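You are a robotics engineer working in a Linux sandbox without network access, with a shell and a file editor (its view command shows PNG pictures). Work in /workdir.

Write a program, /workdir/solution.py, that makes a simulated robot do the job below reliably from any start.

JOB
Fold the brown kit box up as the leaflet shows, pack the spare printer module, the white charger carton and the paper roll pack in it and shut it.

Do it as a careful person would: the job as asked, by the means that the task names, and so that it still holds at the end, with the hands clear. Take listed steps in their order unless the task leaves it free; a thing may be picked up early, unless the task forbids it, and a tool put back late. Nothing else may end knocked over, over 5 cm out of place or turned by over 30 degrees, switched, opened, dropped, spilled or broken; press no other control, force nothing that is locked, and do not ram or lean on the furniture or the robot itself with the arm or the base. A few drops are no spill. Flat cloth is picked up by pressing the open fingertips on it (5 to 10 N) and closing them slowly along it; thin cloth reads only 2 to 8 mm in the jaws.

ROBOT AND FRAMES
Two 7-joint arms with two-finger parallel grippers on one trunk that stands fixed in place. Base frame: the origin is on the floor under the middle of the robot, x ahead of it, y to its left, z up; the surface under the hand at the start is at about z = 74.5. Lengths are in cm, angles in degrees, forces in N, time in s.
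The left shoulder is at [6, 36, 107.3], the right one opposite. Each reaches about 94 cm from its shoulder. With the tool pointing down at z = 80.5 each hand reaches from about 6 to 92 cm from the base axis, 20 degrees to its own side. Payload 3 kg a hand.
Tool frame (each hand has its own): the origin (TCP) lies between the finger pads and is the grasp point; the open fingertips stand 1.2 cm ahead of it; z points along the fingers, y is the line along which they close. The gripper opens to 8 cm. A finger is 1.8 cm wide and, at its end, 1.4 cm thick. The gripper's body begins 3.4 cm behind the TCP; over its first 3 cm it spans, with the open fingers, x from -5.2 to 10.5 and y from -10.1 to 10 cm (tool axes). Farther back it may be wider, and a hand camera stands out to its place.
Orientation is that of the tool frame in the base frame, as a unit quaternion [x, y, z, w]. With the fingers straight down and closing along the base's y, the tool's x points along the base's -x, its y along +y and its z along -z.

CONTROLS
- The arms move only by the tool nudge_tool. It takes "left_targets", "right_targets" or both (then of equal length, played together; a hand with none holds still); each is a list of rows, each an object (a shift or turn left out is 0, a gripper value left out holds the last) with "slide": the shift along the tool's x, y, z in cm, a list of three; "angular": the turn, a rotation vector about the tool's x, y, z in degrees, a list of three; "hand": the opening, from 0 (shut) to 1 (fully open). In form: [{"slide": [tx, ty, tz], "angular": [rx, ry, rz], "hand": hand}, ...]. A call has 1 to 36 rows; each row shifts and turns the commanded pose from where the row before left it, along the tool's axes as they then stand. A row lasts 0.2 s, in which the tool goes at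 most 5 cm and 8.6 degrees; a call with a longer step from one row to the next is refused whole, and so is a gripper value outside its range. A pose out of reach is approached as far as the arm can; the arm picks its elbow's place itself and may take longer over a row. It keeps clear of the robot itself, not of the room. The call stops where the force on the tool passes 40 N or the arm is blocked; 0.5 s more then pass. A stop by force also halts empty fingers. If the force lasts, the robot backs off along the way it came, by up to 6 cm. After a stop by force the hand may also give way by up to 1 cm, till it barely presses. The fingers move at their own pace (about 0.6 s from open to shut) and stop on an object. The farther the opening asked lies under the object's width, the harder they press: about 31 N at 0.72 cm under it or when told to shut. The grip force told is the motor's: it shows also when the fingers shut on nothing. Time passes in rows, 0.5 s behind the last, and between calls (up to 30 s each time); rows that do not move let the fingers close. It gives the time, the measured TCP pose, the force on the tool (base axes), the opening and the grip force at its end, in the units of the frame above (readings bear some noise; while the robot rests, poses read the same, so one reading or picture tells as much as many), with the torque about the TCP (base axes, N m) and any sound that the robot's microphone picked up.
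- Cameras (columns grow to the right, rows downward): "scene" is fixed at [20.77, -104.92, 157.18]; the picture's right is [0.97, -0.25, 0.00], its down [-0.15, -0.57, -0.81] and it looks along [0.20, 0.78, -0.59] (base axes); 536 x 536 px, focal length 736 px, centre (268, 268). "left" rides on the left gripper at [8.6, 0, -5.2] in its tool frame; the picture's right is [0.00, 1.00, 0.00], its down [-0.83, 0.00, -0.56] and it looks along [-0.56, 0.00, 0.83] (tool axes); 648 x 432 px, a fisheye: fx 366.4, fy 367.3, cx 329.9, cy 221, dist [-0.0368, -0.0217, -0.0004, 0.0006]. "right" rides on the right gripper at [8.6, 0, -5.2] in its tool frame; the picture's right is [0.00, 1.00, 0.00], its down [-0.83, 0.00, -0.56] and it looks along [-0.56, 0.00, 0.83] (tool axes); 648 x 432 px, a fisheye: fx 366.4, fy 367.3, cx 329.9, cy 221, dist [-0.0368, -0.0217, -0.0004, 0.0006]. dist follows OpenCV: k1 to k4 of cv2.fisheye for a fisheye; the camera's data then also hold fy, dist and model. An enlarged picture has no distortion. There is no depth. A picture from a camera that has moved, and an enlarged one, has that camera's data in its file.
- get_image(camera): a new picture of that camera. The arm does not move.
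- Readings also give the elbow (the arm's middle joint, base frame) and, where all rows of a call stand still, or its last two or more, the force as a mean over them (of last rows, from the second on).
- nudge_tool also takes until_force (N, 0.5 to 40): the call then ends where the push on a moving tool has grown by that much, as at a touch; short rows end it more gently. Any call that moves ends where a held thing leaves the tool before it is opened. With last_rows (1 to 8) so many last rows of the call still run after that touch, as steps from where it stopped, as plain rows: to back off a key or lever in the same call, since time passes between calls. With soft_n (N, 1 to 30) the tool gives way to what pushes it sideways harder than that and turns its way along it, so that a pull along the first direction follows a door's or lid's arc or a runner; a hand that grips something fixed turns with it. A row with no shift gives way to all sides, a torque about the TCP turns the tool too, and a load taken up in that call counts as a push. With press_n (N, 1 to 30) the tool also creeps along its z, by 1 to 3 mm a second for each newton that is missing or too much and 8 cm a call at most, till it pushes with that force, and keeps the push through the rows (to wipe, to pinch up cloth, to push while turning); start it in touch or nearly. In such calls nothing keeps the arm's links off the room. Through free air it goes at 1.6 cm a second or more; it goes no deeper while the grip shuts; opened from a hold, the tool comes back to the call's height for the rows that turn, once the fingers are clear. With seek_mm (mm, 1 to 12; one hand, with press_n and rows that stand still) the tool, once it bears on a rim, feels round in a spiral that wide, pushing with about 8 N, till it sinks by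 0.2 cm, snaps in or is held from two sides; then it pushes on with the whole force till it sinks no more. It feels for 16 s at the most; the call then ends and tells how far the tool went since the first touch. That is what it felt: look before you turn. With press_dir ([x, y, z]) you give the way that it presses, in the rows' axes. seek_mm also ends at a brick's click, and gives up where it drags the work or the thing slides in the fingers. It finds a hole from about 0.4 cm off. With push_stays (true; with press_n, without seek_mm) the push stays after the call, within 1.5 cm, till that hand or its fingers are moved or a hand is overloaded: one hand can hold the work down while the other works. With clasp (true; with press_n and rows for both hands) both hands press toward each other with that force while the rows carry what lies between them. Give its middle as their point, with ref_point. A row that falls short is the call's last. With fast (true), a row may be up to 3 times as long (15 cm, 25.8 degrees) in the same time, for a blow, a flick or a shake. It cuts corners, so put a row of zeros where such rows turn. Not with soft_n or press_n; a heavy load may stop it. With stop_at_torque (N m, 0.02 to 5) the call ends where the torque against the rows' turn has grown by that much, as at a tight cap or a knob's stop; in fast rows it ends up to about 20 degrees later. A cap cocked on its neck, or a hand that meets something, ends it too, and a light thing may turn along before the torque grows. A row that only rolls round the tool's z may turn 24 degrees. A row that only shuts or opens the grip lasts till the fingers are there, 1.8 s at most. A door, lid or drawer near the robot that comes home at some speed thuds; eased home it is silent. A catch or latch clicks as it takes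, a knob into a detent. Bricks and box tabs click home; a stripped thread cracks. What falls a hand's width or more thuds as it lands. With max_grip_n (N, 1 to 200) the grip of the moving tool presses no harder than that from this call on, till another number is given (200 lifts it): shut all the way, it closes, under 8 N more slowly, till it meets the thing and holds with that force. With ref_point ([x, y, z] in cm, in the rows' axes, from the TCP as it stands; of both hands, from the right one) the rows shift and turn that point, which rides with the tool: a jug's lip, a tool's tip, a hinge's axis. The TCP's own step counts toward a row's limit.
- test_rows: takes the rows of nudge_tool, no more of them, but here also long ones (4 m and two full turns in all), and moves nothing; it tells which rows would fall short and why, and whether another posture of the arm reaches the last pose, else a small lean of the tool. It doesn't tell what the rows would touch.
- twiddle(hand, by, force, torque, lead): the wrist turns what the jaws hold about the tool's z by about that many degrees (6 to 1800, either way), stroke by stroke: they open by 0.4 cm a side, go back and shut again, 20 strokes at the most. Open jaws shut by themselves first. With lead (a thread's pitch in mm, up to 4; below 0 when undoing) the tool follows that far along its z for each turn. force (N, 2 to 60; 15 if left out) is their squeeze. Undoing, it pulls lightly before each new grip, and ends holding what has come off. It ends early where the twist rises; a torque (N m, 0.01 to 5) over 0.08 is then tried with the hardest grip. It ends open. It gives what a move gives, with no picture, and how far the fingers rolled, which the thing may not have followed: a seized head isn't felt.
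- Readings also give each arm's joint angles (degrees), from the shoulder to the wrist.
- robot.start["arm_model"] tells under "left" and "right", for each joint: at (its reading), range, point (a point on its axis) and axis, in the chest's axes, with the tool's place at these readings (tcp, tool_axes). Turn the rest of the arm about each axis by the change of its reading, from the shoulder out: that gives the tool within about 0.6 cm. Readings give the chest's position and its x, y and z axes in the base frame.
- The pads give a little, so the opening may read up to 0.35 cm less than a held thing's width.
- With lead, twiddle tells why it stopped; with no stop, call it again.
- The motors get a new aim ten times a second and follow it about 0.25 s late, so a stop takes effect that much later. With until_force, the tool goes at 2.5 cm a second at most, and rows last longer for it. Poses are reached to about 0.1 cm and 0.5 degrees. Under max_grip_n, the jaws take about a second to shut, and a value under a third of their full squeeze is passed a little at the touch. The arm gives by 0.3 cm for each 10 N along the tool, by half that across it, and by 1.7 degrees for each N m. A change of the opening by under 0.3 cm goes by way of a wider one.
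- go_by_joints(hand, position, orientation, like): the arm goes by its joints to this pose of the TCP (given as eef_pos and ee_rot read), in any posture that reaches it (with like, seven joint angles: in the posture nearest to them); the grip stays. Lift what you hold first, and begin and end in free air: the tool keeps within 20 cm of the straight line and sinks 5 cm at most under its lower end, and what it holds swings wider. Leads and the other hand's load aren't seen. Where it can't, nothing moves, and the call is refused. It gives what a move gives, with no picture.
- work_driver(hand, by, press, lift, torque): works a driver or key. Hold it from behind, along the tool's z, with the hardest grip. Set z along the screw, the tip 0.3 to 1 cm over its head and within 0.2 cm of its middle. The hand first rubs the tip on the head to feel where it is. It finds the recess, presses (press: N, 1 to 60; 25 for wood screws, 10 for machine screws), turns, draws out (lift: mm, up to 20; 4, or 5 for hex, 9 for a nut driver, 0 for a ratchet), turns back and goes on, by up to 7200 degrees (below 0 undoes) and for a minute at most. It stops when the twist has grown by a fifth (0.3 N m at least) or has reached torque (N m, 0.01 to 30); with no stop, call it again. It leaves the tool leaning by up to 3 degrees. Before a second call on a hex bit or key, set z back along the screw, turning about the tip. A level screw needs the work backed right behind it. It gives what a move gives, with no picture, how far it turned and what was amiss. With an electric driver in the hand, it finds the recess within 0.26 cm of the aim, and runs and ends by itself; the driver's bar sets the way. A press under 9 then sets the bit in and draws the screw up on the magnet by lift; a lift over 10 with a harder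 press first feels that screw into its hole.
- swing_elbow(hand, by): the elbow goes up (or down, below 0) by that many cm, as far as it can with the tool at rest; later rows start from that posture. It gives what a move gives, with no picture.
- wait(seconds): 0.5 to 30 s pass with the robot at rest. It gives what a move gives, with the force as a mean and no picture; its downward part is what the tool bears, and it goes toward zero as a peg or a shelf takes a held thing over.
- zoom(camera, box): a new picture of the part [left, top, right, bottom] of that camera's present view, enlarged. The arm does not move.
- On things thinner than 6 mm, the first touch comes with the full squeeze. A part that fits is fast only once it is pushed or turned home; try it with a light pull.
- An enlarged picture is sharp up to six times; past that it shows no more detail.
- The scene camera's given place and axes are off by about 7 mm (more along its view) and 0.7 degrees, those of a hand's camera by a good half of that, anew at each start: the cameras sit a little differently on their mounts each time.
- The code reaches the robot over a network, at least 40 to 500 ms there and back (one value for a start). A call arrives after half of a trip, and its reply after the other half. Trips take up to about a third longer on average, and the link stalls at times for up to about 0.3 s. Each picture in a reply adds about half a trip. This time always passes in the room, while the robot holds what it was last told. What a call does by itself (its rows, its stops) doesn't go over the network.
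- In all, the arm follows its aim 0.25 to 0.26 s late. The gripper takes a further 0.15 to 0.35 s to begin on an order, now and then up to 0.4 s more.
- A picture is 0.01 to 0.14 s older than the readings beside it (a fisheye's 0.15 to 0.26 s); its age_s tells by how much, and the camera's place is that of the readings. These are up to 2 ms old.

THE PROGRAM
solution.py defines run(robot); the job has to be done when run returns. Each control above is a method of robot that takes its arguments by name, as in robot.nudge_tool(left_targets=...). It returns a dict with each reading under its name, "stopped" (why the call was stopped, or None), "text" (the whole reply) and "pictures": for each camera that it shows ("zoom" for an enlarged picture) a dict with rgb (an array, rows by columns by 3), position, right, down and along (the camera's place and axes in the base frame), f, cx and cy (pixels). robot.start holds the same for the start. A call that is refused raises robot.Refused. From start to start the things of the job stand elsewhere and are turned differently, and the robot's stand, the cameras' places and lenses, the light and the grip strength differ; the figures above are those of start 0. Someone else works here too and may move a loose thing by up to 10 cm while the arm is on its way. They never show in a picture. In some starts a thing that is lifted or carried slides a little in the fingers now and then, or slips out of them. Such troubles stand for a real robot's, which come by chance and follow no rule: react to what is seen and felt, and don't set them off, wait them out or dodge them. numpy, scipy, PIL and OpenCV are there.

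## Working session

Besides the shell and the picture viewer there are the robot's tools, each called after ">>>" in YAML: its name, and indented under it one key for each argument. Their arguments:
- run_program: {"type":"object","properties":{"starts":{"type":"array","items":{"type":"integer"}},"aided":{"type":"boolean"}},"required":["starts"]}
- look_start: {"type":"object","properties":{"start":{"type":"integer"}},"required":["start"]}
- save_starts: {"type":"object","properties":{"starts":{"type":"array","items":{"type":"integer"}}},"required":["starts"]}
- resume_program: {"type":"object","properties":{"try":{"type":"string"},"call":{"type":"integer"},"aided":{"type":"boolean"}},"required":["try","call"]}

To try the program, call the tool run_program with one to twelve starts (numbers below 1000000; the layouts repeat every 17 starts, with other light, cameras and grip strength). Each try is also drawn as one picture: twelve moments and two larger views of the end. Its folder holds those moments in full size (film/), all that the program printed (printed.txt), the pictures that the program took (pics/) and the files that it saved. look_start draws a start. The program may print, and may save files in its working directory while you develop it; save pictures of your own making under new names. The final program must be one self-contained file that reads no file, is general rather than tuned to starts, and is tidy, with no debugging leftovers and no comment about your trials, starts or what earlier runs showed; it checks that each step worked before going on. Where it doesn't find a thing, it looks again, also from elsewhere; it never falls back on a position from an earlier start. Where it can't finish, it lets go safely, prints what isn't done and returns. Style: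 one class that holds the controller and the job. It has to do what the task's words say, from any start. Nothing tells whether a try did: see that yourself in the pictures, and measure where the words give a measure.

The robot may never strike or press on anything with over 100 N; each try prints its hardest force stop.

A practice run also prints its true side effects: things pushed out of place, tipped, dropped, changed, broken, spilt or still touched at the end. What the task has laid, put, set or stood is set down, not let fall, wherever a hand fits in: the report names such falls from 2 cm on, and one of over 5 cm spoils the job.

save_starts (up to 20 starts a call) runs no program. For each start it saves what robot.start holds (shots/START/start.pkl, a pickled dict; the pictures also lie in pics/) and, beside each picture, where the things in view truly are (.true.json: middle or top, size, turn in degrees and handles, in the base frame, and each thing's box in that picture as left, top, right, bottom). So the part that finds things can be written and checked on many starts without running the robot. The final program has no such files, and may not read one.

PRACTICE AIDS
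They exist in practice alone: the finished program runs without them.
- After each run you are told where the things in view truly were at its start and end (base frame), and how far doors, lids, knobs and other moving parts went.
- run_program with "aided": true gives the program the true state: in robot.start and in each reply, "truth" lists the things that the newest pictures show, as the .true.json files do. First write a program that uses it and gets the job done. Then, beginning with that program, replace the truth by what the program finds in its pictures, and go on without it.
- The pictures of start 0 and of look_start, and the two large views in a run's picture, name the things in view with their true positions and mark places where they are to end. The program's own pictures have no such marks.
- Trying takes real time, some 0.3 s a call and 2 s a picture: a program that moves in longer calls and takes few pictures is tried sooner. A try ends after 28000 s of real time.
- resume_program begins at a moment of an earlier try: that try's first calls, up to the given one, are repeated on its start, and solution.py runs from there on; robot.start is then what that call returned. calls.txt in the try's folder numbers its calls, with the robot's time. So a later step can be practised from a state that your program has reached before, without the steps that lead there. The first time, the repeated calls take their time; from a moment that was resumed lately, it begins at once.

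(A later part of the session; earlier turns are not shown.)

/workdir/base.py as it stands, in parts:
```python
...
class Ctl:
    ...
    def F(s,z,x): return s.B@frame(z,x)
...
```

>>> run_program:
  starts: [2,3,10,11,12]
  aided: true

```text
start 2: the program ran to its end; ended at 9 s after 9 calls; force stops 0; side effects: none; picture: runs/056_start2/film.png
truly, at the start (base frame, cm): brown kit box middle [48.6, -14.1, 74.6], turned 167.0 degrees; spare printer module middle [54.5, 13.3, 76.1], turned 167.0 degrees; brown kit box inside top [48.6, -14.3, 74.8], turned 167.0 degrees; white charger carton middle [31.6, 4.3, 75.9], turned 112.0 degrees; paper roll pack middle [42.6, 13.5, 76.0], turned -54.0 degrees; brown kit box back wall middle [46.3, -24.3, 74.6], turned to -0.0 degrees (shut 90.0, open 0.0); brown kit box left back ear middle [58.2, -27.0, 74.6], turned to 0.0 degrees (shut 90.0, open 0.0); leaflet middle [73.0, -26.8, 87.8], turned -95.0 degrees; brown kit box lid middle [44.1, -34.1, 74.6], turned to 0.0 degrees (shut 90.0, open 0.0); brown kit box left side middle [60.5, -16.8, 74.6], turned to 0.0 degrees (shut 90.0, open 0.0); brown kit box left lid wing middle [54.9, -36.8, 74.6], turned to 0.0 degrees (shut 90.0, open 0.0); brown kit box right back ear middle [34.4, -21.6, 74.6], turned to 0.0 degrees (shut 90.0, open 0.0); brown kit box right side middle [36.7, -11.4, 74.6], turned to 0.0 degrees (shut 90.0, open 0.0); brown kit box right lid wing middle [33.2, -31.9, 74.6], turned to 0.0 degrees (shut 90.0, open 0.0); brown kit box front wall middle [50.9, -3.9, 74.6], turned to -0.0 degrees (shut 90.0, open 0.0); brown kit box lid flap middle [42.0, -43.3, 74.6], turned to 0.0 degrees (shut 90.0, open 0.0)
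truly, at the end (base frame, cm): brown kit box middle [48.6, -14.1, 74.6], turned 167.0 degrees; spare printer module middle [54.5, 13.3, 76.1], turned 167.0 degrees; brown kit box inside top [48.6, -14.3, 74.8], turned 167.0 degrees; white charger carton middle [31.6, 4.3, 75.9], turned 112.0 degrees; paper roll pack middle [42.6, 13.5, 76.0], turned -54.0 degrees; brown kit box right front ear middle [39.0, -1.2, 74.6], turned to -0.0 degrees (shut 90.0, open 0.0); brown kit box inner wall middle [52.2, 1.7, 74.6], turned to -0.0 degrees (shut 90.0, open 0.0); brown kit box wall top middle [51.5, -1.1, 74.6], turned to -0.0 degrees (shut 90.0, open 0.0); brown kit box front wall middle [50.9, -3.9, 74.6], turned to -0.0 degrees (shut 90.0, open 0.0); brown kit box right side middle [36.7, -11.4, 74.6], turned to 0.0 degrees (shut 90.0, open 0.0); brown kit box left front ear middle [62.8, -6.6, 74.6], turned to -0.0 degrees (shut 90.0, open 0.0); brown kit box right back ear middle [34.4, -21.6, 74.6], turned to 0.0 degrees (shut 90.0, open 0.0); brown kit box left side middle [60.5, -16.8, 74.6], turned to 0.0 degrees (shut 90.0, open 0.0); brown kit box back wall middle [46.3, -24.3, 74.6], turned to -0.0 degrees (shut 90.0, open 0.0); brown kit box lid middle [44.1, -34.1, 74.6], turned to 0.0 degrees (shut 90.0, open 0.0); brown kit box right lid wing middle [33.2, -31.9, 74.6], turned to 0.0 degrees (shut 90.0, open 0.0)
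truly, parts that move: brown kit box back wall turns from 90 (shut) to 0 (open) degrees: -0 at the start, -0 to -0 on the way, -0 at the end; brown kit box left back ear turns from 90 (shut) to 0 (open) degrees: 0 at the start, 0 to 0 on the way, 0 at the end; brown kit box lid turns from 90 (shut) to 0 (open) degrees: 0 at the start, 0 to 0 on the way, 0 at the end; brown kit box left side turns from 90 (shut) to 0 (open) degrees: 0 at the start, 0 to 0 on the way, 0 at the end; brown kit box left lid wing turns from 90 (shut) to 0 (open) degrees: 0 at the start, 0 to 0 on the way, 0 at the end; brown kit box right back ear turns from 90 (shut) to 0 (open) degrees: 0 at the start, 0 to 0 on the way, 0 at the end; brown kit box right side turns from 90 (shut) to 0 (open) degrees: 0 at the start, 0 to 0 on the way, 0 at the end; brown kit box right lid wing turns from 90 (shut) to 0 (open) degrees: 0 at the start, 0 to 0 on the way, 0 at the end
#1 2  l[-12.92  25.96  41.82] F[-0.8 -0.3  0.4] r[ -3.41 -15.06  41.89] F[-0.  -0.2 -0.2] box[0.  0.  0.1] 167 t0

start 3: the program ran to its end; ended at 10 s after 9 calls; force stops 0; side effects: none; picture: runs/056_start3/film.png
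truly, at the start (base frame, cm): brown kit box middle [60.0, -9.9, 74.6], turned 175.0 degrees; spare printer module middle [67.6, 24.9, 76.1], turned 148.0 degrees; brown kit box inside top [60.0, -10.0, 74.8], turned 175.0 degrees; white charger carton middle [50.9, 13.4, 75.9], turned -171.0 degrees; paper roll pack middle [42.6, 27.2, 76.0], turned 110.0 degrees; brown kit box back wall middle [59.1, -20.3, 74.6], turned to -0.0 degrees (shut 90.0, open 0.0); brown kit box left side middle [72.2, -10.9, 74.6], turned to 0.0 degrees (shut 90.0, open 0.0); brown kit box left back ear middle [71.3, -21.3, 74.6], turned to 0.0 degrees (shut 90.0, open 0.0); leaflet middle [88.6, -10.7, 87.8], turned -78.0 degrees; brown kit box front wall middle [60.9, 0.6, 74.6], turned to -0.0 degrees (shut 90.0, open 0.0); brown kit box left front ear middle [73.0, -0.4, 74.6], turned to -0.0 degrees (shut 90.0, open 0.0); brown kit box right side middle [47.8, -8.8, 74.6], turned to 0.0 degrees (shut 90.0, open 0.0); brown kit box wall top middle [61.1, 3.5, 74.6], turned to -0.0 degrees (shut 90.0, open 0.0); brown kit box lid middle [58.3, -30.2, 74.6], turned to 0.0 degrees (shut 90.0, open 0.0); brown kit box right back ear middle [47.0, -19.2, 74.6], turned to 0.0 degrees (shut 90.0, open 0.0); brown kit box left lid wing middle [69.4, -31.5, 74.6], turned to 0.0 degrees (shut 90.0, open 0.0)
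truly, at the end (base frame, cm): brown kit box middle [60.0, -9.9, 74.6], turned 175.0 degrees; spare printer module middle [67.6, 24.9, 76.1], turned 148.0 degrees; brown kit box inside top [60.0, -10.0, 74.8], turned 175.0 degrees; white charger carton middle [50.9, 13.4, 75.9], turned -171.0 degrees; paper roll pack middle [42.6, 27.2, 76.0], turned 110.0 degrees; brown kit box right front ear middle [48.7, 1.6, 74.6], turned to -0.0 degrees (shut 90.0, open 0.0); brown kit box inner wall middle [61.3, 6.3, 74.6], turned to -0.0 degrees (shut 90.0, open 0.0); brown kit box wall top middle [61.1, 3.5, 74.6], turned to -0.0 degrees (shut 90.0, open 0.0); brown kit box front wall middle [60.9, 0.6, 74.6], turned to -0.0 degrees (shut 90.0, open 0.0); brown kit box right side middle [47.8, -8.8, 74.6], turned to 0.0 degrees (shut 90.0, open 0.0); brown kit box right lid wing middle [47.2, -29.6, 74.6], turned to 0.0 degrees (shut 90.0, open 0.0); brown kit box right back ear middle [47.0, -19.2, 74.6], turned to 0.0 degrees (shut 90.0, open 0.0); brown kit box lid middle [58.3, -30.2, 74.6], turned to 0.0 degrees (shut 90.0, open 0.0)
truly, parts that move: brown kit box back wall turns from 90 (shut) to 0 (open) degrees: -0 at the start, -0 to -0 on the way, -0 at the end; brown kit box left side turns from 90 (shut) to 0 (open) degrees: 0 at the start, 0 to 0 on the way, 0 at the end; brown kit box left back ear turns from 90 (shut) to 0 (open) degrees: 0 at the start, 0 to 0 on the way, 0 at the end; brown kit box front wall turns from 90 (shut) to 0 (open) degrees: -0 at the start, -0 to -0 on the way, -0 at the end; brown kit box left front ear turns from 90 (shut) to 0 (open) degrees: -0 at the start, -0 to -0 on the way, -0 at the end; brown kit box right side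 turns from 90 (shut) to 0 (open) degrees: 0 at the start, 0 to 0 on the way, 0 at the end; brown kit box wall top turns from 90 (shut) to 0 (open) degrees: -0 at the start, -0 to -0 on the way, -0 at the end; brown kit box lid turns from 90 (shut) to 0 (open) degrees: 0 at the start, 0 to 0 on the way, 0 at the end
#1 3  l[-20.17  22.24  41.7 ] F[-0.3 -0.6  0.3] r[-16.48 -19.61  41.8 ] F[-0.7 -0.5  0.4] box[0.  0.  0.1] 175 t0

start 10: the program ran to its end; ended at 10 s after 9 calls; force stops 0; side effects: none; picture: runs/056_start10/film.png
truly, at the start (base frame, cm): brown kit box middle [38.9, -19.4, 74.6], turned 170.0 degrees; spare printer module middle [40.9, 14.5, 76.1], turned -178.0 degrees; brown kit box inside top [38.9, -19.6, 74.8], turned 170.0 degrees; white charger carton middle [68.3, 12.6, 75.9], turned -122.0 degrees; paper roll pack middle [34.3, 4.5, 76.0], turned 163.0 degrees; brown kit box left back ear middle [49.0, -31.8, 74.6], turned to 0.0 degrees (shut 90.0, open 0.0); brown kit box left side middle [50.9, -21.6, 74.6], turned to 0.0 degrees (shut 90.0, open 0.0); brown kit box back wall middle [37.0, -29.7, 74.6], turned to -0.0 degrees (shut 90.0, open 0.0); brown kit box left lid wing middle [46.1, -41.8, 74.6], turned to 0.0 degrees (shut 90.0, open 0.0); brown kit box lid middle [35.2, -39.5, 74.6], turned to -0.0 degrees (shut 90.0, open 0.0); brown kit box left front ear middle [52.8, -11.3, 74.6], turned to -0.0 degrees (shut 90.0, open 0.0); brown kit box front wall middle [40.8, -9.1, 74.6], turned to -0.0 degrees (shut 90.0, open 0.0); brown kit box right back ear middle [25.0, -27.5, 74.6], turned to 0.0 degrees (shut 90.0, open 0.0); brown kit box right side middle [26.9, -17.2, 74.6], turned to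 0.0 degrees (shut 90.0, open 0.0); brown kit box wall top middle [41.3, -6.2, 74.6], turned to -0.0 degrees (shut 90.0, open 0.0); brown kit box right lid wing middle [24.2, -37.8, 74.6], turned to 0.0 degrees (shut 90.0, open 0.0)
truly, at the end (base frame, cm): brown kit box middle [38.9, -19.4, 74.6], turned 170.0 degrees; spare printer module middle [40.9, 14.5, 76.1], turned -178.0 degrees; brown kit box inside top [38.9, -19.6, 74.8], turned 170.0 degrees; white charger carton middle [68.3, 12.6, 75.9], turned -122.0 degrees; paper roll pack middle [34.3, 4.5, 76.0], turned 163.0 degrees; brown kit box right front ear middle [28.8, -6.9, 74.6], turned to -0.0 degrees (shut 90.0, open 0.0); brown kit box inner wall middle [41.8, -3.5, 74.6], turned to -0.0 degrees (shut 90.0, open 0.0); brown kit box wall top middle [41.3, -6.2, 74.6], turned to -0.0 degrees (shut 90.0, open 0.0); brown kit box front wall middle [40.8, -9.1, 74.6], turned to -0.0 degrees (shut 90.0, open 0.0); brown kit box right side middle [26.9, -17.2, 74.6], turned to 0.0 degrees (shut 90.0, open 0.0); brown kit box left front ear middle [52.8, -11.3, 74.6], turned to -0.0 degrees (shut 90.0, open 0.0); brown kit box left side middle [50.9, -21.6, 74.6], turned to 0.0 degrees (shut 90.0, open 0.0); brown kit box right back ear middle [25.0, -27.5, 74.6], turned to 0.0 degrees (shut 90.0, open 0.0); brown kit box back wall middle [37.0, -29.7, 74.6], turned to -0.0 degrees (shut 90.0, open 0.0); brown kit box left back ear middle [49.0, -31.8, 74.6], turned to 0.0 degrees (shut 90.0, open 0.0); brown kit box lid middle [35.2, -39.5, 74.6], turned to -0.0 degrees (shut 90.0, open 0.0)
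truly, parts that move: brown kit box left back ear turns from 90 (shut) to 0 (open) degrees: 0 at the start, 0 to 0 on the way, 0 at the end; brown kit box left side turns from 90 (shut) to 0 (open) degrees: 0 at the start, 0 to 0 on the way, 0 at the end; brown kit box back wall turns from 90 (shut) to 0 (open) degrees: -0 at the start, -0 to -0 on the way, -0 at the end; brown kit box left lid wing turns from 90 (shut) to 0 (open) degrees: 0 at the start, 0 to 0 on the way, 0 at the end; brown kit box lid turns from 90 (shut) to 0 (open) degrees: -0 at the start, -0 to -0 on the way, -0 at the end; brown kit box left front ear turns from 90 (shut) to 0 (open) degrees: -0 at the start, -0 to -0 on the way, -0 at the end; brown kit box front wall turns from 90 (shut) to 0 (open) degrees: -0 at the start, -0 to -0 on the way, -0 at the end; brown kit box right back ear turns from 90 (shut) to 0 (open) degrees: 0 at the start, 0 to 0 on the way, 0 at the end
#1 2  l[-2.78 33.46 41.75] F[-0.7  0.1  0.5] r[ 4.43 -7.71 41.88] F[-0.1  0.2 -0. ] box[0.  0.  0.1] 170 t0

start 11: the program ran to its end; ended at 11 s after 8 calls; force stops 0; side effects: none; picture: runs/056_start11/film.png
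truly, at the start (base frame, cm): brown kit box middle [55.3, -18.0, 74.6], turned 152.0 degrees; spare printer module middle [79.8, 5.6, 76.1], turned -58.0 degrees; brown kit box inside top [55.2, -18.1, 74.8], turned 152.0 degrees; white charger carton middle [51.5, 10.4, 75.9], turned 99.0 degrees; paper roll pack middle [48.8, 21.8, 76.0], turned 40.0 degrees; brown kit box back wall middle [50.4, -27.2, 74.6], turned to -0.0 degrees (shut 90.0, open 0.0); brown kit box left side middle [66.1, -23.6, 74.6], turned to 0.0 degrees (shut 90.0, open 0.0); brown kit box front wall middle [60.1, -8.7, 74.6], turned to -0.0 degrees (shut 90.0, open 0.0); brown kit box right side middle [44.5, -12.3, 74.6], turned to 0.0 degrees (shut 90.0, open 0.0); brown kit box left back ear middle [61.3, -32.9, 74.6], turned to 0.0 degrees (shut 90.0, open 0.0); brown kit box wall top middle [61.5, -6.1, 74.6], turned to -0.0 degrees (shut 90.0, open 0.0); brown kit box right back ear middle [39.6, -21.5, 74.6], turned to 0.0 degrees (shut 90.0, open 0.0); brown kit box left front ear middle [71.0, -14.3, 74.6], turned to -0.0 degrees (shut 90.0, open 0.0); brown kit box inner wall middle [62.8, -3.6, 74.6], turned to -0.0 degrees (shut 90.0, open 0.0); brown kit box right front ear middle [49.4, -3.0, 74.6], turned to -0.0 degrees (shut 90.0, open 0.0); brown kit box lid middle [45.8, -36.1, 74.6], turned to -0.0 degrees (shut 90.0, open 0.0)
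truly, at the end (base frame, cm): brown kit box middle [55.3, -18.0, 74.6], turned 152.0 degrees; spare printer module middle [79.8, 5.6, 76.1], turned -58.0 degrees; brown kit box inside top [55.2, -18.1, 74.8], turned 152.0 degrees; white charger carton middle [51.5, 10.4, 75.9], turned 99.0 degrees; paper roll pack middle [48.8, 21.8, 76.0], turned 40.0 degrees; brown kit box right front ear middle [49.4, -3.0, 74.6], turned to -0.0 degrees (shut 90.0, open 0.0); brown kit box inner wall middle [62.8, -3.6, 74.6], turned to -0.0 degrees (shut 90.0, open 0.0); brown kit box wall top middle [61.5, -6.1, 74.6], turned to -0.0 degrees (shut 90.0, open 0.0); brown kit box front wall middle [60.1, -8.7, 74.6], turned to -0.0 degrees (shut 90.0, open 0.0); brown kit box right side middle [44.5, -12.3, 74.6], turned to 0.0 degrees (shut 90.0, open 0.0); brown kit box right back ear middle [39.6, -21.5, 74.6], turned to 0.0 degrees (shut 90.0, open 0.0); brown kit box right lid wing middle [35.8, -31.2, 74.6], turned to 0.0 degrees (shut 90.0, open 0.0); brown kit box back wall middle [50.4, -27.2, 74.6], turned to -0.0 degrees (shut 90.0, open 0.0); brown kit box lid middle [45.8, -36.1, 74.6], turned to -0.0 degrees (shut 90.0, open 0.0); brown kit box lid flap middle [41.4, -44.5, 74.6], turned to 0.0 degrees (shut 90.0, open 0.0)
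truly, parts that move: brown kit box back wall turns from 90 (shut) to 0 (open) degrees: -0 at the start, -0 to -0 on the way, -0 at the end; brown kit box left side turns from 90 (shut) to 0 (open) degrees: 0 at the start, 0 to 0 on the way, 0 at the end; brown kit box front wall turns from 90 (shut) to 0 (open) degrees: -0 at the start, -0 to -0 on the way, -0 at the end; brown kit box right side turns from 90 (shut) to 0 (open) degrees: 0 at the start, 0 to 0 on the way, 0 at the end; brown kit box left back ear turns from 90 (shut) to 0 (open) degrees: 0 at the start, 0 to 0 on the way, 0 at the end; brown kit box wall top turns from 90 (shut) to 0 (open) degrees: -0 at the start, -0 to -0 on the way, -0 at the end; brown kit box right back ear turns from 90 (shut) to 0 (open) degrees: 0 at the start, 0 to 0 on the way, 0 at the end; brown kit box left front ear turns from 90 (shut) to 0 (open) degrees: -0 at the start, -0 to -0 on the way, -0 at the end
#1 2  l[-26.81  21.96  41.97] F[-0.4 -0.5  0.5] r[ -7.14 -15.04  41.98] F[-0.5 -0.8  0.4] box[0.  0.  0.1] 152 t0 
  !! 3 left hand out of reach, approached as far as the arm can: row 11 (row 11: the arm is stretched; short by 4.2 cm and 0.0 degrees)
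#3 6  l[ 5.66 30.74 20.83] F[-0.3  0.3 -1. ] r[ -7.15 -15.05  41.98] F[0.3 0.3 0.3] box[0.  0.  0.1] 152 t0 
halt spare printer module

start 12: the program ran to its end; ended at 8 s after 9 calls; force stops 0; side effects: none; picture: runs/056_start12/film.png
truly, at the start (base frame, cm): brown kit box middle [44.4, -19.6, 74.6], turned -159.0 degrees; spare printer module middle [49.7, 20.7, 76.1], turned -163.0 degrees; brown kit box inside top [44.5, -19.8, 74.8], turned -159.0 degrees; white charger carton middle [46.7, 6.9, 75.9], turned 42.0 degrees; paper roll pack middle [33.2, 6.4, 76.0], turned -97.0 degrees; brown kit box left back ear middle [59.6, -24.9, 74.6], turned to 0.0 degrees (shut 90.0, open 0.0); brown kit box back wall middle [48.3, -29.4, 74.6], turned to -0.0 degrees (shut 90.0, open 0.0); brown kit box left lid wing middle [62.4, -34.9, 74.6], turned to 0.0 degrees (shut 90.0, open 0.0); brown kit box left side middle [55.8, -15.2, 74.6], turned to 0.0 degrees (shut 90.0, open 0.0); brown kit box lid middle [51.9, -38.7, 74.6], turned to 0.0 degrees (shut 90.0, open 0.0); leaflet middle [76.0, -12.1, 87.8], turned -71.0 degrees; brown kit box lid flap middle [55.3, -47.5, 74.6], turned to 0.0 degrees (shut 90.0, open 0.0); brown kit box right back ear middle [36.9, -33.8, 74.6], turned to 0.0 degrees (shut 90.0, open 0.0); brown kit box left front ear middle [52.0, -5.4, 74.6], turned to -0.0 degrees (shut 90.0, open 0.0); brown kit box right lid wing middle [41.6, -43.0, 74.6], turned to 0.0 degrees (shut 90.0, open 0.0); brown kit box inner wall middle [38.5, -4.6, 74.6], turned to -0.0 degrees (shut 90.0, open 0.0)
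truly, at the end (base frame, cm): brown kit box middle [44.4, -19.6, 74.6], turned -159.0 degrees; spare printer module middle [49.7, 20.7, 76.1], turned -163.0 degrees; brown kit box inside top [44.5, -19.8, 74.8], turned -159.0 degrees; white charger carton middle [46.7, 6.9, 75.9], turned 42.0 degrees; paper roll pack middle [33.2, 6.4, 76.0], turned -97.0 degrees; brown kit box inner wall middle [38.5, -4.6, 74.6], turned to -0.0 degrees (shut 90.0, open 0.0); brown kit box wall top middle [39.6, -7.2, 74.6], turned to -0.0 degrees (shut 90.0, open 0.0); brown kit box front wall middle [40.6, -9.9, 74.6], turned to -0.0 degrees (shut 90.0, open 0.0); brown kit box right front ear middle [29.2, -14.3, 74.6], turned to -0.0 degrees (shut 90.0, open 0.0); brown kit box left front ear middle [52.0, -5.4, 74.6], turned to -0.0 degrees (shut 90.0, open 0.0); brown kit box right side middle [33.1, -24.1, 74.6], turned to 0.0 degrees (shut 90.0, open 0.0); brown kit box left side middle [55.8, -15.2, 74.6], turned to 0.0 degrees (shut 90.0, open 0.0); brown kit box back wall middle [48.3, -29.4, 74.6], turned to -0.0 degrees (shut 90.0, open 0.0); brown kit box right back ear middle [36.9, -33.8, 74.6], turned to 0.0 degrees (shut 90.0, open 0.0); brown kit box lid middle [51.9, -38.7, 74.6], turned to 0.0 degrees (shut 90.0, open 0.0); brown kit box right lid wing middle [41.6, -43.0, 74.6], turned to 0.0 degrees (shut 90.0, open 0.0)
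truly, parts that move: brown kit box left back ear turns from 90 (shut) to 0 (open) degrees: 0 at the start, 0 to 0 on the way, 0 at the end; brown kit box back wall turns from 90 (shut) to 0 (open) degrees: -0 at the start, -0 to -0 on the way, -0 at the end; brown kit box left lid wing turns from 90 (shut) to 0 (open) degrees: 0 at the start, 0 to 0 on the way, 0 at the end; brown kit box left side turns from 90 (shut) to 0 (open) degrees: 0 at the start, 0 to 0 on the way, 0 at the end; brown kit box lid turns from 90 (shut) to 0 (open) degrees: 0 at the start, 0 to 0 on the way, 0 at the end; brown kit box lid flap turns from 90 (shut) to 0 (open) degrees: 0 at the start, 0 to 0 on the way, 0 at the end; brown kit box right back ear turns from 90 (shut) to 0 (open) degrees: 0 at the start, 0 to 0 on the way, 0 at the end; brown kit box left front ear turns from 90 (shut) to 0 (open) degrees: -0 at the start, -0 to -0 on the way, -0 at the end
#1 2  l[ 9.76 32.26 41.72] F[-0.2 -0.   0.7] r[-5.47 -7.05 41.81] F[-0.7  0.2  0.6] box[0.  0.  0.1] -159 t0
```

```bash
cd /workdir
ls runs/056_start2/pics; python3 - <<'E'
import cv2,glob,numpy as np
from ortho import *
rows=[]
for n in (2,10,11,12):
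    r=sorted(glob.glob(f'runs/056_start{n}/pics/*_right.png'))[-1]; l=[f for f in sorted(glob.glob(f'runs/056_start{n}/pics/*_left.png')) if '000' not in f]
    ims=[cv2.imread(f) for f in (r,l[0],l[-1])]
    rows.append(cv2.hconcat([cv2.resize(i,(540,360),interpolation=cv2.INTER_AREA) for i in ims]))
cv2.imwrite('pics/v.png',cv2.vconcat(rows))
E
```

```text
000_left.json
000_left.png
000_right.json
000_right.png
000_scene.json
000_scene.png
002_right.json
002_right.png
003_left.json
003_left.png
005_left.json
005_left.png
008_left.json
008_left.png
010_left.json
010_left.png
```

View /workdir/pics/v.png

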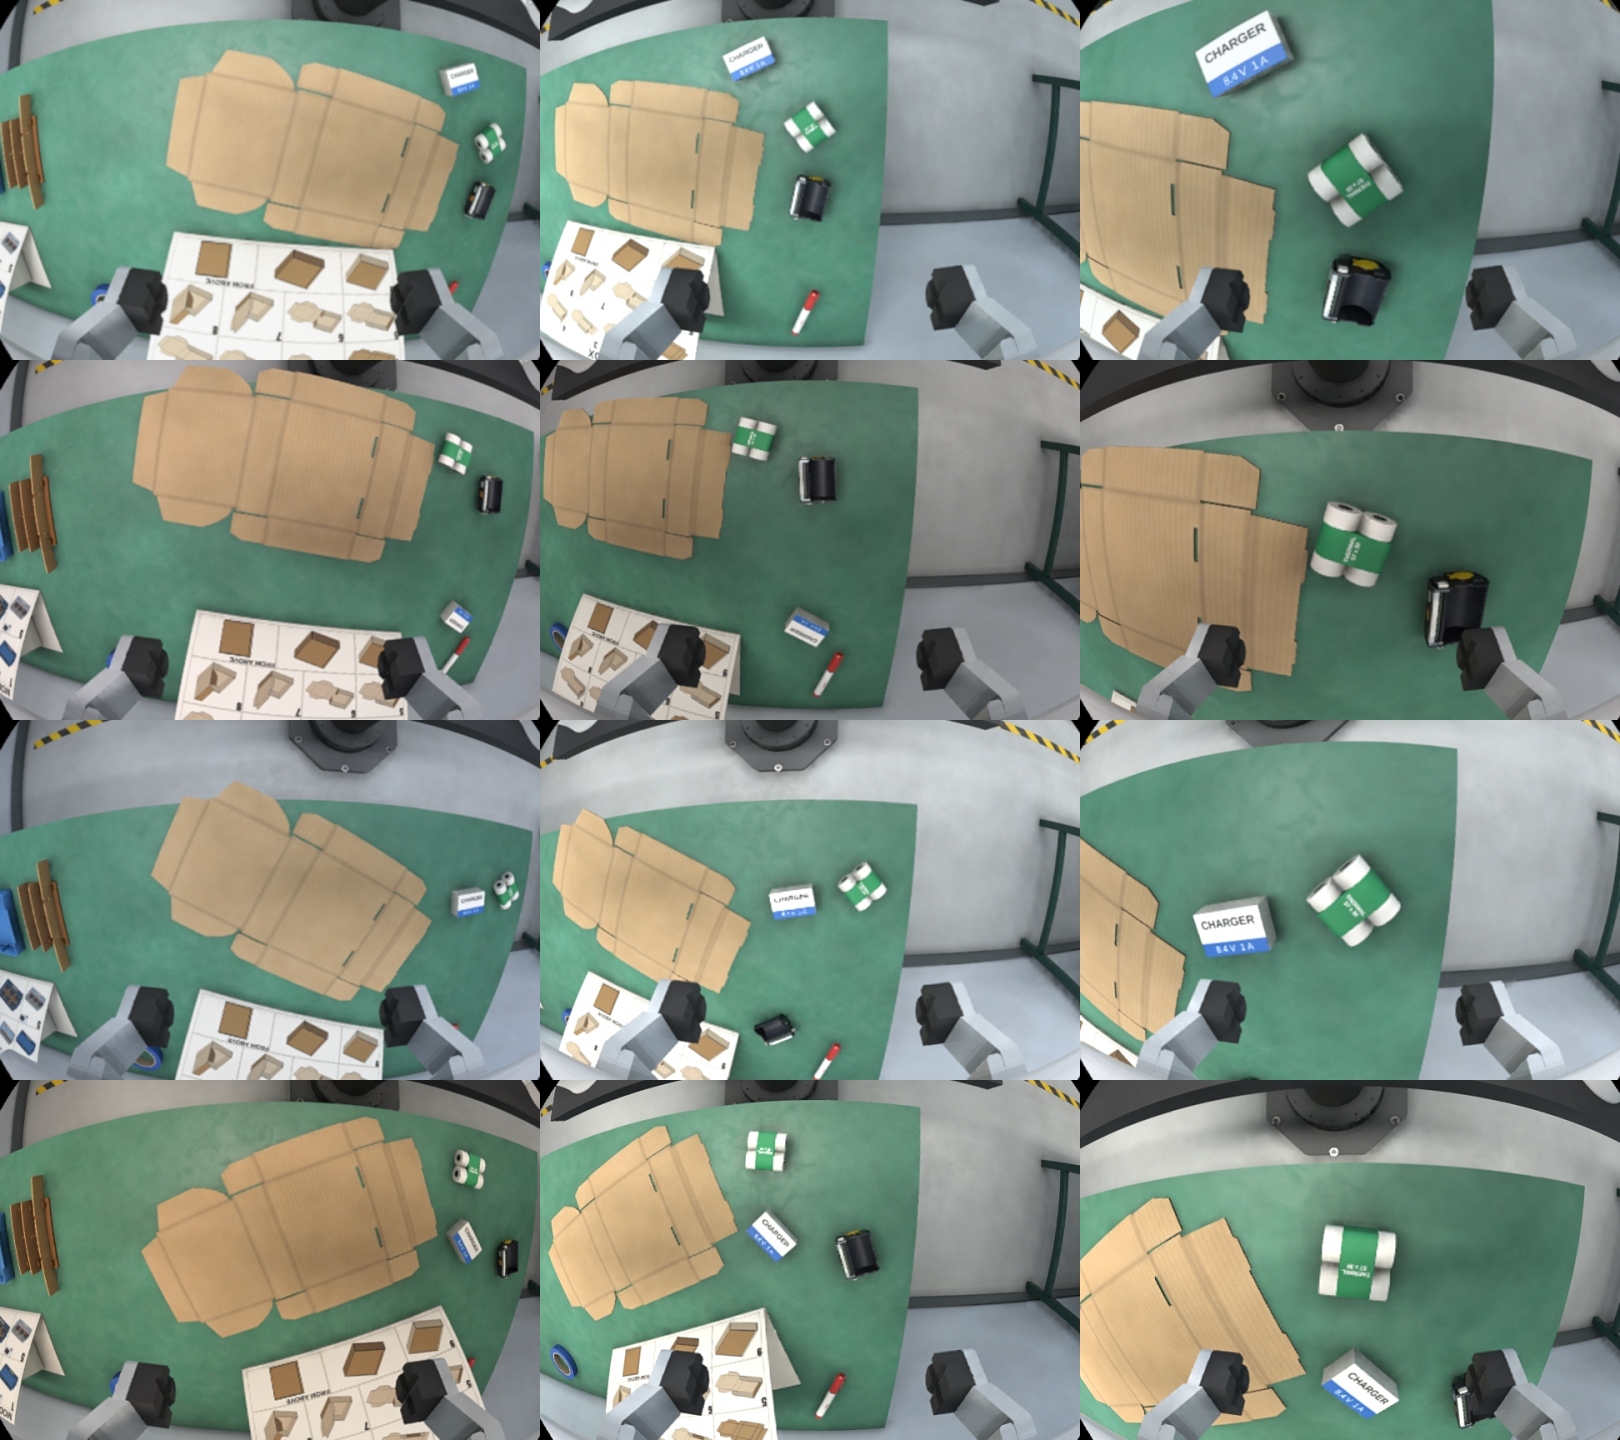

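```bash
cd /workdir && ls runs/040_start0; for r in 031 032 036 040 042 047; do echo "== $r"; f=$(ls runs/${r}_start0/*.py 2>/dev/null | head -1); [ -n "$f" ] && sed -n '/^def main/,$p' $f; done; echo; cut -c1-170 runs/036_start0/printed.txt | tail -8; cut -c1-200 runs/040_start0/printed.txt | tail -14
```

```text
calls.txt
film
film.png
pics
printed.txt
solution.py
texts.txt
== 031
def main(c):
    sides(c); front_ears(c); front_up(c)
== 032
def main(c):
    roll_over(c); c.pic('left','scene')
== 036
def main(c):
    h='left'
    f=lambda y,z,t,g=4.3:fork(c,Y,-X,[-3.3,y,z],1,t,g)
    c.move(left=[f(7.6,1.3,-2,0)],rest=6); c.log('shut',[h]); print(c.r['left_opening'],c.r['left_gripper_force'])
    for n in (10,20,28):
        c.still(h,8,**c.press(h,DOWN,n)); c.log(f'p{n}',[h]); print(c.r['left_opening'],c.r['left_gripper_force'])
    c.still(h,10,**c.press(h,DOWN,25),max_grip_n=15); c.log(f'g15',[h]); print(c.r['left_opening'],c.r['left_gripper_force'])
    c.move(left=[(*c.cmd[h],.4)],rest=4); c.log('open',[h])
== 040
def main(c):
    hold_front(c); c.unpin('right',5); bear(c); c.find()
    back_ear(c,1); back_wall(c)
    c.pic('scene')
== 042
def main(c):
    c.by('right',[0,-8,12])
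    carry(c,43,-8,-5)
    back_wall(c)
    c.pic('scene')
== 047
def main(c):
    c.quiet=("ear","side","front","inner","top")
    c.o=np.array([43,-8,74.5]); c.B=rot(UP,-5); c.grip=(np.array([-5.1,7.55,3.2]),frame(DOWN,-X))
    tip(c,0); bear(c,26)
    c.fly(z=10,right=fork(c,X,-Y,[11.4,-22,6],2,0,5))
    push_over(c,np.array([9.2,-22,0]),X,-Y)
    carry(c,50,-2,-5)
    wing(c,[0,-27.85,0],-Y,-X,zh=3)
    wing(c,[-9.2,-22,0],-X,-Y)
    c.pic('scene','right')

#3 238 p20 l[-3.48  7.61  2.69] F[-10.    1.   19.2] box[0.1 0.  0.1] 172 t0 fw=90 iw=106 lbe=-24 ls=90 rbe=-28 rs=91 wt=74 
0.91 30.9
#4 240 p28 l[-3.47  7.61  2.63] F[-9.9  3.1 27.3] ERR0.7,0 box[0.1 0.  0.1] 172 t0 fw=90 iw=104 lbe=-24 ls=90 rbe=-28 rs=91 wt=76 
0.91 30.7
  !! 5 heard: click, click
#5 242 g15 l[-3.31  7.6   2.08] F[-6.7  0.3 22.9] ERR0.6,0 box[0.1 0.  0.1] 172 t0 fw=90 iw=100 lbe=-24 ls=90 rbe=-28 rs=91 wt=81 
0.93 16.0
#6 245 open l[-3.24  7.61  2.13] F[-0.7  0.1  0.5] ERR0.7,0 box[0.1 0.  0.1] 172 t0 fw=90 iw=98 lbe=-24 ls=90 rbe=-28 rs=91 wt=81 
#3 280 pinch l[-5.18  7.63  3.24] F[ 0.5 -1.5  0. ] box[0.  0.  0.2] 172 t0 bw=-1 fw=90 iw=99 lbe=-24 lfe=90 ls=90 rbe=88 rs=91 wt=82 
#6 285 bear l[-5.17  7.58  3.22] F[-5.4  5.1 19.8] r[  5.16 -27.07   7.09] F[-0.2 -0.  -0.1] box[0.  0.  0.2] 172 t0 fw=90 iw=99 lbe=-24 lfe=90 ls=90 rbe=88 rs=91 wt=82 
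#9 297 ear r[ 6.12 -5.3   3.93] F[-0.8  0.2  0.8] box[0.  0.  0.1] 172 t0 fw=90 iw=99 lbe=153 lfe=90 ls=90 rbe=88 rs=90 wt=82 
#10 299 back r[  7.38 -10.82   3.77] F[-0.5  0.3  0. ] box[0.  0.  0.1] 172 t0 fw=90 iw=99 lbe=86 lfe=90 ls=90 rbe=88 rs=90 wt=82 
#15 309 edge 0.16 0.15 r[ -0.29 -33.17   1.4 ] F[ 1.2 -0.2 -0.8] box[ 0.1 -0.1  0.2] 172 t0 fw=90 iw=99 lbe=86 lfe=90 ls=90 rbe=88 rs=90 wt=82 stop
#16 310 press r[ -0.3  -33.15   1.41] F[ 0.6 -2.1  0.1] box[ 0.1 -0.1  0.2] 172 t0 fw=90 iw=99 lbe=86 lfe=90 ls=90 rbe=88 rs=90 wt=82 
#17 312 walk r[  0.01 -33.09   1.62] F[ 1.  -4.5 -0.3] box[ 0.1 -0.1  0.2] 172 t0 fw=90 iw=99 lbe=86 lfe=90 ls=90 l=1 rbe=88 rs=90 wt=82 
   B [  2.19 -32.08   0.13]
#18 315 lift r[ -0.17 -32.49   6.87] F[-0.  -1.3 -0.1] box[ 0.1 -0.1  0.2] 172 t1 bw=8 fw=90 iw=99 lbe=86 lfe=90 ls=90 l=8 lf=1 rbe=88 rs=90 wt=82 
#19 318 arc r[ -0.17 -26.62  15.58] F[-0.  -1.9  1.2] box[ 0.1 -0.1  0.1] 172 t0 bw=9 fw=90 iw=99 lbe=86 lfe=90 ls=90 l=40 lf=3 rbe=88 rs=90 wt=82 
#21 327 arc l[-4.98  7.49  3.11] F[-2.1  1.7 21.2] r[-0.25 -6.32 22.63] F[-0.1  0.1  0. ] box[ 0.1 -0.1  0.2] 172 t0 bw=-1 fw=90 iw=98 lbe=86 lfe=90 ls=90 l=16 lf=1 rbe=88 rs=90 wt=82 
#22 332 back r[ -0.23 -25.85  15.93] F[-0.5 -0.7 -0.8] box[ 0.1 -0.1  0.2] 172 t0 bw=-1 fw=90 iw=98 lbe=86 lfe=90 ls=90 l=16 lf=1 rbe=88 rs=90 wt=82 
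#24 335 free r[ -0.26 -30.07  25.9 ] F[-0.4  0.6  0.3] ERR0.6,0 box[ 0.2 -0.1  0.2] 172 t0 bw=-1 fw=90 iw=98 lbe=86 lfe=90 ls=90 l=16 lf=1 rbe=88 rs=90 wt=82 
```

```bash
cd /workdir && cut -c1-190 runs/031_start0/printed.txt | sed 's/box\[.*//' | head -48; cut -c1-190 runs/032_start0/printed.txt | sed 's/box\[[^]]*\]//' | head -14
```

```text
#6 13 pin l[-16.98  11.02  12.19] F[ 0.1 -0.2 -0. ] r[ 4.48 -4.36  1.67] F[-6.2 -3.2 20.3] 
#11 21 edge 0.02 0.08 l[-15.67   5.46   1.33] F[-0.1  0.3  0.4] 
#12 22 press l[-15.6    5.45   1.32] F[-4.9  0.4  1. ] 
#13 25 walk l[-15.54   5.25   1.53] F[-5.3  1.6  1.9] 
   B [-14.54   3.06   0.03]
#14 27 lift l[-15.02   5.42   3.06] F[-6.6  3.4 -0.8] 
#16 40 arc l[-7.09  5.25  2.84] F[-4.3  1.9 15.9] ERR0.6,0 r[ 4.69 -4.31  1.66] F[-1.9 -1.7 22.6] ERR0.6,1 
#17 42 back l[-12.23   5.43   5.45] F[ 0.3 -0.8  0.2] r[ 4.69 -4.31  1.67] F[-1.9 -2.1 20.8] ERR0.6,1 
#20 46 free l[-14.29  11.14  13.61] F[-0.4 -0.9 -0.4] r[ 4.45 -4.57 11.78] F[-0.7 -1.  -0.2] 
#24 56 pinch l[-9.79 -0.09  3.46] F[ 0.1 -0.3  0.4] r[  8.32 -29.46  20.55] F[0.1 0.1 0.1] 
#25 58 moved l[-9.15 -6.07  3.45] F[0.9 0.9 3.1] r[  8.32 -29.46  20.55] F[ 0.2 -0.1  0. ] 
#27 61 free l[-9.79  0.05 13.18] F[ 0.1 -0.9  0. ] r[  8.59 -22.89  20.54] F[ 0.8 -0.6 -0.4] 
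#33 74 pin l[-5.02  4.48  1.51] F[-5.3  5.1 20. ] r[ 16.94 -10.99  11.89] F[ 0.   0.1 -0. ] 
#38 82 edge 0.21 0.20 r[15.69 -5.39  1.44] F[ 0.9  0.1 -1.8] 
#41 86 edge 0.16 0.13 r[15.71 -5.41  1.37] F[ 1.8 -0.5 -1.4] 
#42 87 press r[15.68 -5.44  1.48] F[ 3.7  0.1 -0.8] 
#43 89 walk r[15.6  -5.18  1.72] F[5.1 1.4 0. ] 
   B [14.6  -3.    0.22]
#44 92 lift r[15.12 -5.37  3.29] F[ 4.8 -1.5 -1.5] 
#46 104 arc l[-4.99  4.42  1.5 ] F[-4.1  3.4 21.4] r[ 7.29 -5.2   2.9 ] F[-0.6 -3.4 12.8] ERR0.7,0 
#47 107 back l[-4.98  4.42  1.5 ] F[-2.9  3.4 21. ] r[12.21 -5.31  5.7 ] F[-0.1  0.1 -0.5] 
#50 111 free l[-4.81  4.66 11.66] F[-0.4 -0.8  0.7] r[ 14.15 -10.61  13.59] F[-0.3  0.3 -0.3] 
#55 121 pin l[-7.95 18.17 13.8 ] F[ 0.2  0.1 -0.1] r[ -0.01 -17.24   1.51] F[-2.7 -0.7 13.2] 
#59 134 ear l[-7.17  4.45  2.68] F[ 0.5  0.  -0.1] 
#60 137 back l[-6.87 10.76  2.54] F[ 0.4  0.6 -0.3] 
#63 143 nudge l[-10.52   5.18   5.18] F[-0.9 -0.4 -0.4] 
#64 144 nudged l[-12.14   5.13   5.19] F[-0.6  0.2  0. ] 
#68 161 ear l[6.84 4.49 2.14] F[-0.2  0.6 -0.3] 
#69 165 back l[ 6.59 10.83  1.98] F[0.2 0.  0.1] 
#72 171 nudge l[10.65  5.29  4.44] F[-0.   0.2  0.3] ERR0.6,3 
#73 172 nudged l[12.26  5.31  4.35] F[-0.  -0.5 -0.2] ERR0.7,3 
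#74 173 ears l[12.87  5.11 12.47] F[ 0.1  0.6 -0.9] ERR0.9,3 r[ -0.03 -17.16   1.51] F[-2.6  1.6 15.2] 
#80 184 pin l[12.92  5.02 12.56] F[-0.  -0.1 -0.2] ERR0.9,3 r[ 4.16 -9.94  1.48] F[-4.7 -3.  18.8] 
#85 195 edge 0.08 0.12 l[ 0.32 19.56  1.37] F[1.2 1.3 0.7] 
#86 196 press l[ 0.28 19.52  1.36] F[-0.1  3.5  2.1] 
#87 198 walk l[ 0.01 19.51  1.56] F[ 1.9  6.  -0.2] 
   B [-2.17 18.5   0.07]
#88 201 lift l[ 0.12 18.14  6.1 ] F[ 0.   1.5 -0.3] 
#89 203 (50, 32, 4, 15) l[ 0.23 13.66  9.9 ] F[-0.7  6.4  5.7] 
#90 205 (80, 48, 3.5, 15) l[0.04 7.99 9.71] F[1.1 2.6 1.3] 
#91 207 (88, 75, 3.5, 15) l[0.06 5.55 8.08] F[-0.6  3.3  1.5] 
#92 208 (88, 92, 3.5, 15) l[0.09 5.24 7.36] F[-1.4 -0.4  5.3] 
#93 210 rest l[ 0.07 14.99  8.12] F[-0.4  1.   0.3] 
#94 212  l[ 0.18 17.21 12.98] F[-0.1  0.5  0.4] r[ 4.2  -9.92  1.49] F[-2.9 -3.  18. ] 
#2 217 fork l[-3.33 18.12  7.65] F[-0.3 -0.2 -0.6]  173 t0 fw=49 iw=2 lbe=-24 lfe=86 ls=89 rbe=-28 rfe=89 wt=33 
#3 220 roll l[-3.55 10.64  8.8 ] F[-0.8  0.5  0. ]  173 t0 fw=80 iw=2 lbe=-24 lfe=89 ls=88 rfe=89 rs=91 wt=39 
#4 222 roll l[-3.35  6.96  6.  ] F[0.7 2.2 3.4]  173 t0 fw=90 iw=10 lbe=-24 lfe=90 ls=89 rfe=90 rs=91 wt=78 
#5 223 roll l[-3.35  6.52  5.18] F[-0.1 -0.6  3.5]  173 t0 fw=90 iw=10 lbe=-24 lfe=90 ls=90 rfe=90 rs=91 wt=96 
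#6 224 roll l[-3.3   6.33  4.22] F[ 1.1 -1.   5.2]  173 t0 fw=90 iw=25 lbe=-24 lfe=90 ls=90 rfe=90 rs=91 wt=98 
#7 226 roll l[-3.5   6.06  2.47] F[-1.2 -2.7  1.3]  173 t0 fw=90 iw=42 lbe=-24 lfe=90 ls=90 rfe=90 rs=91 wt=98 
#8 228 g3.2 l[-3.52  6.77  2.38] F[-0.1 -3.7  0.1]  173 t0 fw=90 iw=56 lbe=-24 lfe=90 ls=90 rfe=90 rs=91 wt=98 
#9 229 g2.2 l[-3.49  6.95  2.42] F[ 1.  -8.5  0.2]  173 t0 fw=89 iw=63 lbe=-24 lfe=90 ls=90 rfe=90 rs=91 wt=96 
#10 231 g1.4 l[-3.38  7.39  2.64] F[-0.  -6.1  2.2]  172 t0 fw=89 iw=89 lbe=-24 lfe=90 ls=90 rfe=90 rs=91 wt=79 
#11 233 shut l[-3.37  7.78  2.65] F[-1.4  1.4  7.7]  172 t0 fw=90 iw=109 lbe=-24 lfe=90 ls=90 rfe=90 rs=90 wt=71 
0.91
#12 235 open l[-3.4   7.78  2.67] F[ 0.5 -0.2 -0.1]  172 t0 fw=90 iw=108 lbe=-24 lfe=90 ls=90 rfe=90 rs=90 wt=70 
```

```bash
cd /workdir && for r in 037 038 039 045 046; do echo "== $r"; sed -n '/^def main/,$p' runs/${r}_start0/solution.py; done; cut -c1-200 runs/039_start0/printed.txt | sed 's/box\[[^]]*\]//' | head -8; cut -c1-200 runs/042_start0/printed.txt | sed 's/fw=.*l=/l=/' ; sed -n '/--- 5/,/--- 6/p' runs/036_start0/texts.txt | cut -c1-300 | head -24; python3 -c "
import pickle; s=pickle.load(open('shots/0/start.pkl','rb')); print(list(s))"
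```

```text
== 037
def main(c):
    c.still('left',1,max_grip_n=200)
    c.by('left',[0,0,8]); c.unpin('right',10); c.move(right=[c.put(frame(DOWN,-Y),[0,0,0],[0,-14,12])]); c.find()
    hold_front(c); back_ear(c,-1); back_ear(c,1); back_wall(c)
    c.pic('scene')
== 038
def main(c):
    c.still('left',1,max_grip_n=200)
    c.by('left',[0,0,8]); c.unpin('right',10); c.find()
    c.pin('right',0,-25.5,frame(DOWN,-Y),1,14)
    back_ear(c,-1); back_ear(c,1); hold_front(c); c.unpin('right',5); bear(c); c.find()
    back_wall(c)
    c.pic('scene')
== 039
def main(c):
    c.still('left',1,max_grip_n=200)
    c.by('left',[0,0,8]); c.unpin('right',10); c.find()
    c.pin('right',6,-27,rot(Y,15)@frame(DOWN,-X),.7,14)
    back_ear(c,-1); back_ear(c,1); hold_front(c); c.unpin('right',5); bear(c); c.find()
    back_wall(c)
    c.pic('scene')
== 045
def main(c):
    c.quiet=("ear","side","front","inner","top"); bear(c)
    flatten(c)
    wing(c,[9.2,-22,0],X,-Y)
    c.pic('scene','right')
== 046
def main(c):
    c.quiet=("ear","side","front","inner","top"); bear(c)
    flatten(c)
    wing(c,[9.2,-22,0],X,-Y)
    c.pic('scene','right')
#11 270 ear l[-6.28 -5.24  3.58] F[ 0.9 -0.1  0.2]  172 t0 fw=90 iw=98 lbe=-24 lfe=90 ls=90 rbe=156 rs=91 wt=81 
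#12 273 back l[ -7.7  -11.04   3.51] F[ 0.1 -0.1  0.2]  172 t0 fw=90 iw=98 lbe=-24 lfe=90 ls=90 rbe=88 rs=91 wt=81 
  !! 13 left hand out of reach, approached as far as the arm can: row 8 (row 8: the arm is stretched; short by 1.8 cm and 1.0 degrees)
#13 275  l[ 13.21 -11.4    8.51] F[-0.4 -0.1  0. ] r[  5.32 -26.97   1.69] F[-4.8  0.7 16.9]  172 t0 fw=90 iw=98 lbe=-24 lfe=90 ls=90 rbe=88 wt=81 
HALT
#3 305 carried l[-5.02  7.25  3.17] F[-0.4 -4.8  8.4] box[ 0.  -0.4  0.2] 175 t0 bw=-1 fw=90 iw=98 lbe=86 ls=90 rbe=88 rfe=90 rs=90 wt=82 
#6 316 tipped l[-5.21  8.08  3.29] F[ 0.2  0.  -0.4] r[  3.49 -35.58   1.52] F[ 0.  -0.   0.4] box[-0.1  0.1  1.4] 175 t9 bw=-2 l=-1 rbe=88 rfe=90 rs=90 wt=82 
#7 317 under l[-5.22  8.09  3.3 ] F[-1.1  0.1  0.5] r[  3.5  -32.3    1.52] F[-1.1 -8.2 10.9] box[-0.1  0.1  1.4] 175 t9 bw=-2 l=-1 rbe=88 rfe=90 rs=90 wt=82 
#9 322 bear l[-5.2   7.63  3.13] F[-5.   4.6 19.5] r[  3.5  -32.25   1.52] F[ 0.4 -7.4  9.4] box[-0.1  0.1  0.2] 175 t0 bw=3 l=3 rbe=88 rfe=90 rs=90 wt=82 
#10 324 arc r[  3.47 -27.69  12.46] F[ 1.8 -2.2 -0.5] box[-0.1  0.1  0.2] 175 t0 bw=10 l=30 lf=4 rbe=88 rfe=90 rs=90 wt=82 
#11 327 arc r[  3.59 -18.43  20.4 ] F[ 0.5 -1.  -0.2] box[-0.   0.1  0.2] 175 t1 bw=31 l=42 lf=2 rbe=88 rfe=90 rs=90 wt=82 
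#12 333 arc l[-5.13  7.61  3.14] F[-3.3  3.2 22.2] r[ 3.3  -3.58 22.27] F[ 0.1 -0.6  0.3] box[0.  0.  0.2] 175 t0 bw=68 l=46 lf=2 rbe=88 rfe=90 rs=90 wt=82 
#13 338 back r[  3.37 -27.77  12.39] F[-0.4 -0.6 -0.6] box[0.  0.  0.1] 175 t0 bw=29 l=22 lf=2 rbe=88 rfe=90 rs=90 wt=82 
#15 340 free r[  3.39 -33.04  24.25] F[ 0.1 -0.6 -0.8] box[0.  0.  0.1] 175 t0 bw=29 l=22 lf=1 rbe=88 rfe=90 rs=90 wt=82 
--- 5
time: 242.5
left_eef_pos: [39.98, -7.81, 76.58]
left_ee_rot: [0.067, 0.998, 0.017, 0.001]
left_force: [-6.8, 1.6, 25.5]
left_mean force: [-6.6, 1.23, 22.9]
left_moment: [-0.11, 0.06, -0.12]
left_opening: 0.93
left_gripper_force: 16.0
left_joint angles: [68.0, 34.3, -14.2, 122.7, 15.2, 26.2, 34.7]
left_elbow: [16.82, 14.02, 128.99]
right_eef_pos: [45.22, -26.14, 76.01]
right_ee_rot: [0.064, 0.998, -0.001, 0.002]
right_force: [-0.6, -0.2, 19.2]
right_mean force: [-0.52, -0.18, 19.37]
right_still pressing with: 20
right_moment: [0.24, 0.04, -0.25]
right_opening: 7.99
right_gripper_force: 0.1
right_joint angles: [-17.7, 24.2, 22.1, 148.9, -47.2, 12.2, 56.4]
right_elbow: [25.99, -39.28, 132.98]
left joints allow a turn about the tool's z of: [290.0, -110.0]
chest position: [-0.09, 0.04, 107.29]
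chest axes: [[1.0, 0.0, 0.0008], [0.0, 1.0, -0.0003], [-0.0008, 0.0003, 1.0]]
['stopped', 'text', 'time', 'left_eef_pos', 'left_ee_rot', 'left_force', 'left_moment', 'left_opening', 'left_gripper_force', 'left_joint angles', 'left_elbow', 'right_eef_pos', 'right_ee_rot', 'right_force', 'right_moment', 'right_opening', 'right_gripper_force', 'right_joint angles', 'right_elbow', 'chest position', 'chest axes', 'pictures', 'arm_model']
```

```bash
cd /workdir && cat > t_col.py <<'E'
import cv2,glob,json,numpy as np
from ortho import project
np.set_printoptions(suppress=True,precision=2,linewidth=200)
def feat(p):
    p=p.astype(float)+6; b,g,r=p.T
    return np.array([(g-r)/(g+r),(g-b)/(g+b),(r-b)/(r+b),(r+g+b)/3]).T
fs=sorted(glob.glob('shots/*/pics/000_[lr]*.png'))+[f for f in sorted(glob.glob('runs/056*/pics/*_[lr]*.png')) if '/000' not in f]
T=[];C=[];L=[];W=[]
for f in fs:
    im=cv2.GaussianBlur(cv2.imread(f),(0,0),1)[:300]; F=feat(im.reshape(-1,3))
    t=F[(F[:,0]>.08)&(F[:,1]>0)&(F[:,3]>35)]; c=F[(F[:,2]>.12)&(F[:,0]<-.03)&(F[:,3]>50)]
    if len(t)>5000: T.append(np.r_[np.percentile(t[:,0],[3,50,93]),np.percentile(t[:,1],[3,50,93]),np.percentile(t[:,3],[3,50,97])])
    if len(c)>5000: C.append(np.r_[np.percentile(c[:,0],[3,50,97]),np.percentile(c[:,2],[3,50,97]),np.percentile(c[:,3],[3,50,97])])
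    if len(t)>5000:
        l=t[t[:,1]>np.median(t[:,1])+.09]
        if len(l)>200: L.append(np.median(l,0)-np.r_[np.median(t,0)[:3],0])
for n,A in (('table gr,gb,v',T),('card gr,rb,v',C),('label diff',L)): print(n,len(A)); print(np.percentile(A,[0,50,100],axis=0))
E
python3 t_col.py; python3 - <<'E'
import cv2,glob
ims=[]
for n,k,box in ((2,'010',(270,140,410,400)),(10,'010',(260,150,520,370)),(12,'010',(260,150,420,420)),(3,'005',(230,120,430,320))):
    im=cv2.imread(sorted(glob.glob(f'/workdir/runs/056_start{n}/pics/*_left.png'))[-1 if k=='010' else 2])[box[1]:box[3],box[0]:box[2]]
    ims.append(cv2.resize(im,(int(im.shape[1]*520/im.shape[0]),520),interpolation=cv2.INTER_CUBIC))
cv2.imwrite('/workdir/pics/v.png',cv2.hconcat(ims))
E
```

```text
table gr,gb,v 58
[[  0.1    0.15   0.19   0.02   0.05   0.05  41.67  68.67  81.  ]
 [  0.13   0.2    0.22   0.06   0.08   0.09  68.83 104.83 126.67]
 [  0.19   0.25   0.26   0.11   0.12   0.14 110.33 141.67 166.  ]]
card gr,rb,v 58
[[ -0.42  -0.11  -0.08   0.12   0.13   0.14  62.    94.67 110.67]
 [ -0.1   -0.08  -0.05   0.17   0.21   0.26 104.   146.17 169.67]
 [ -0.04  -0.04  -0.03   0.25   0.29   0.56 168.33 192.   217.  ]]
label diff 27
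[[  0.15   0.1   -0.1   66.33]
 [  0.16   0.1   -0.07 110.67]
 [  0.2    0.12  -0.05 139.67]]
```

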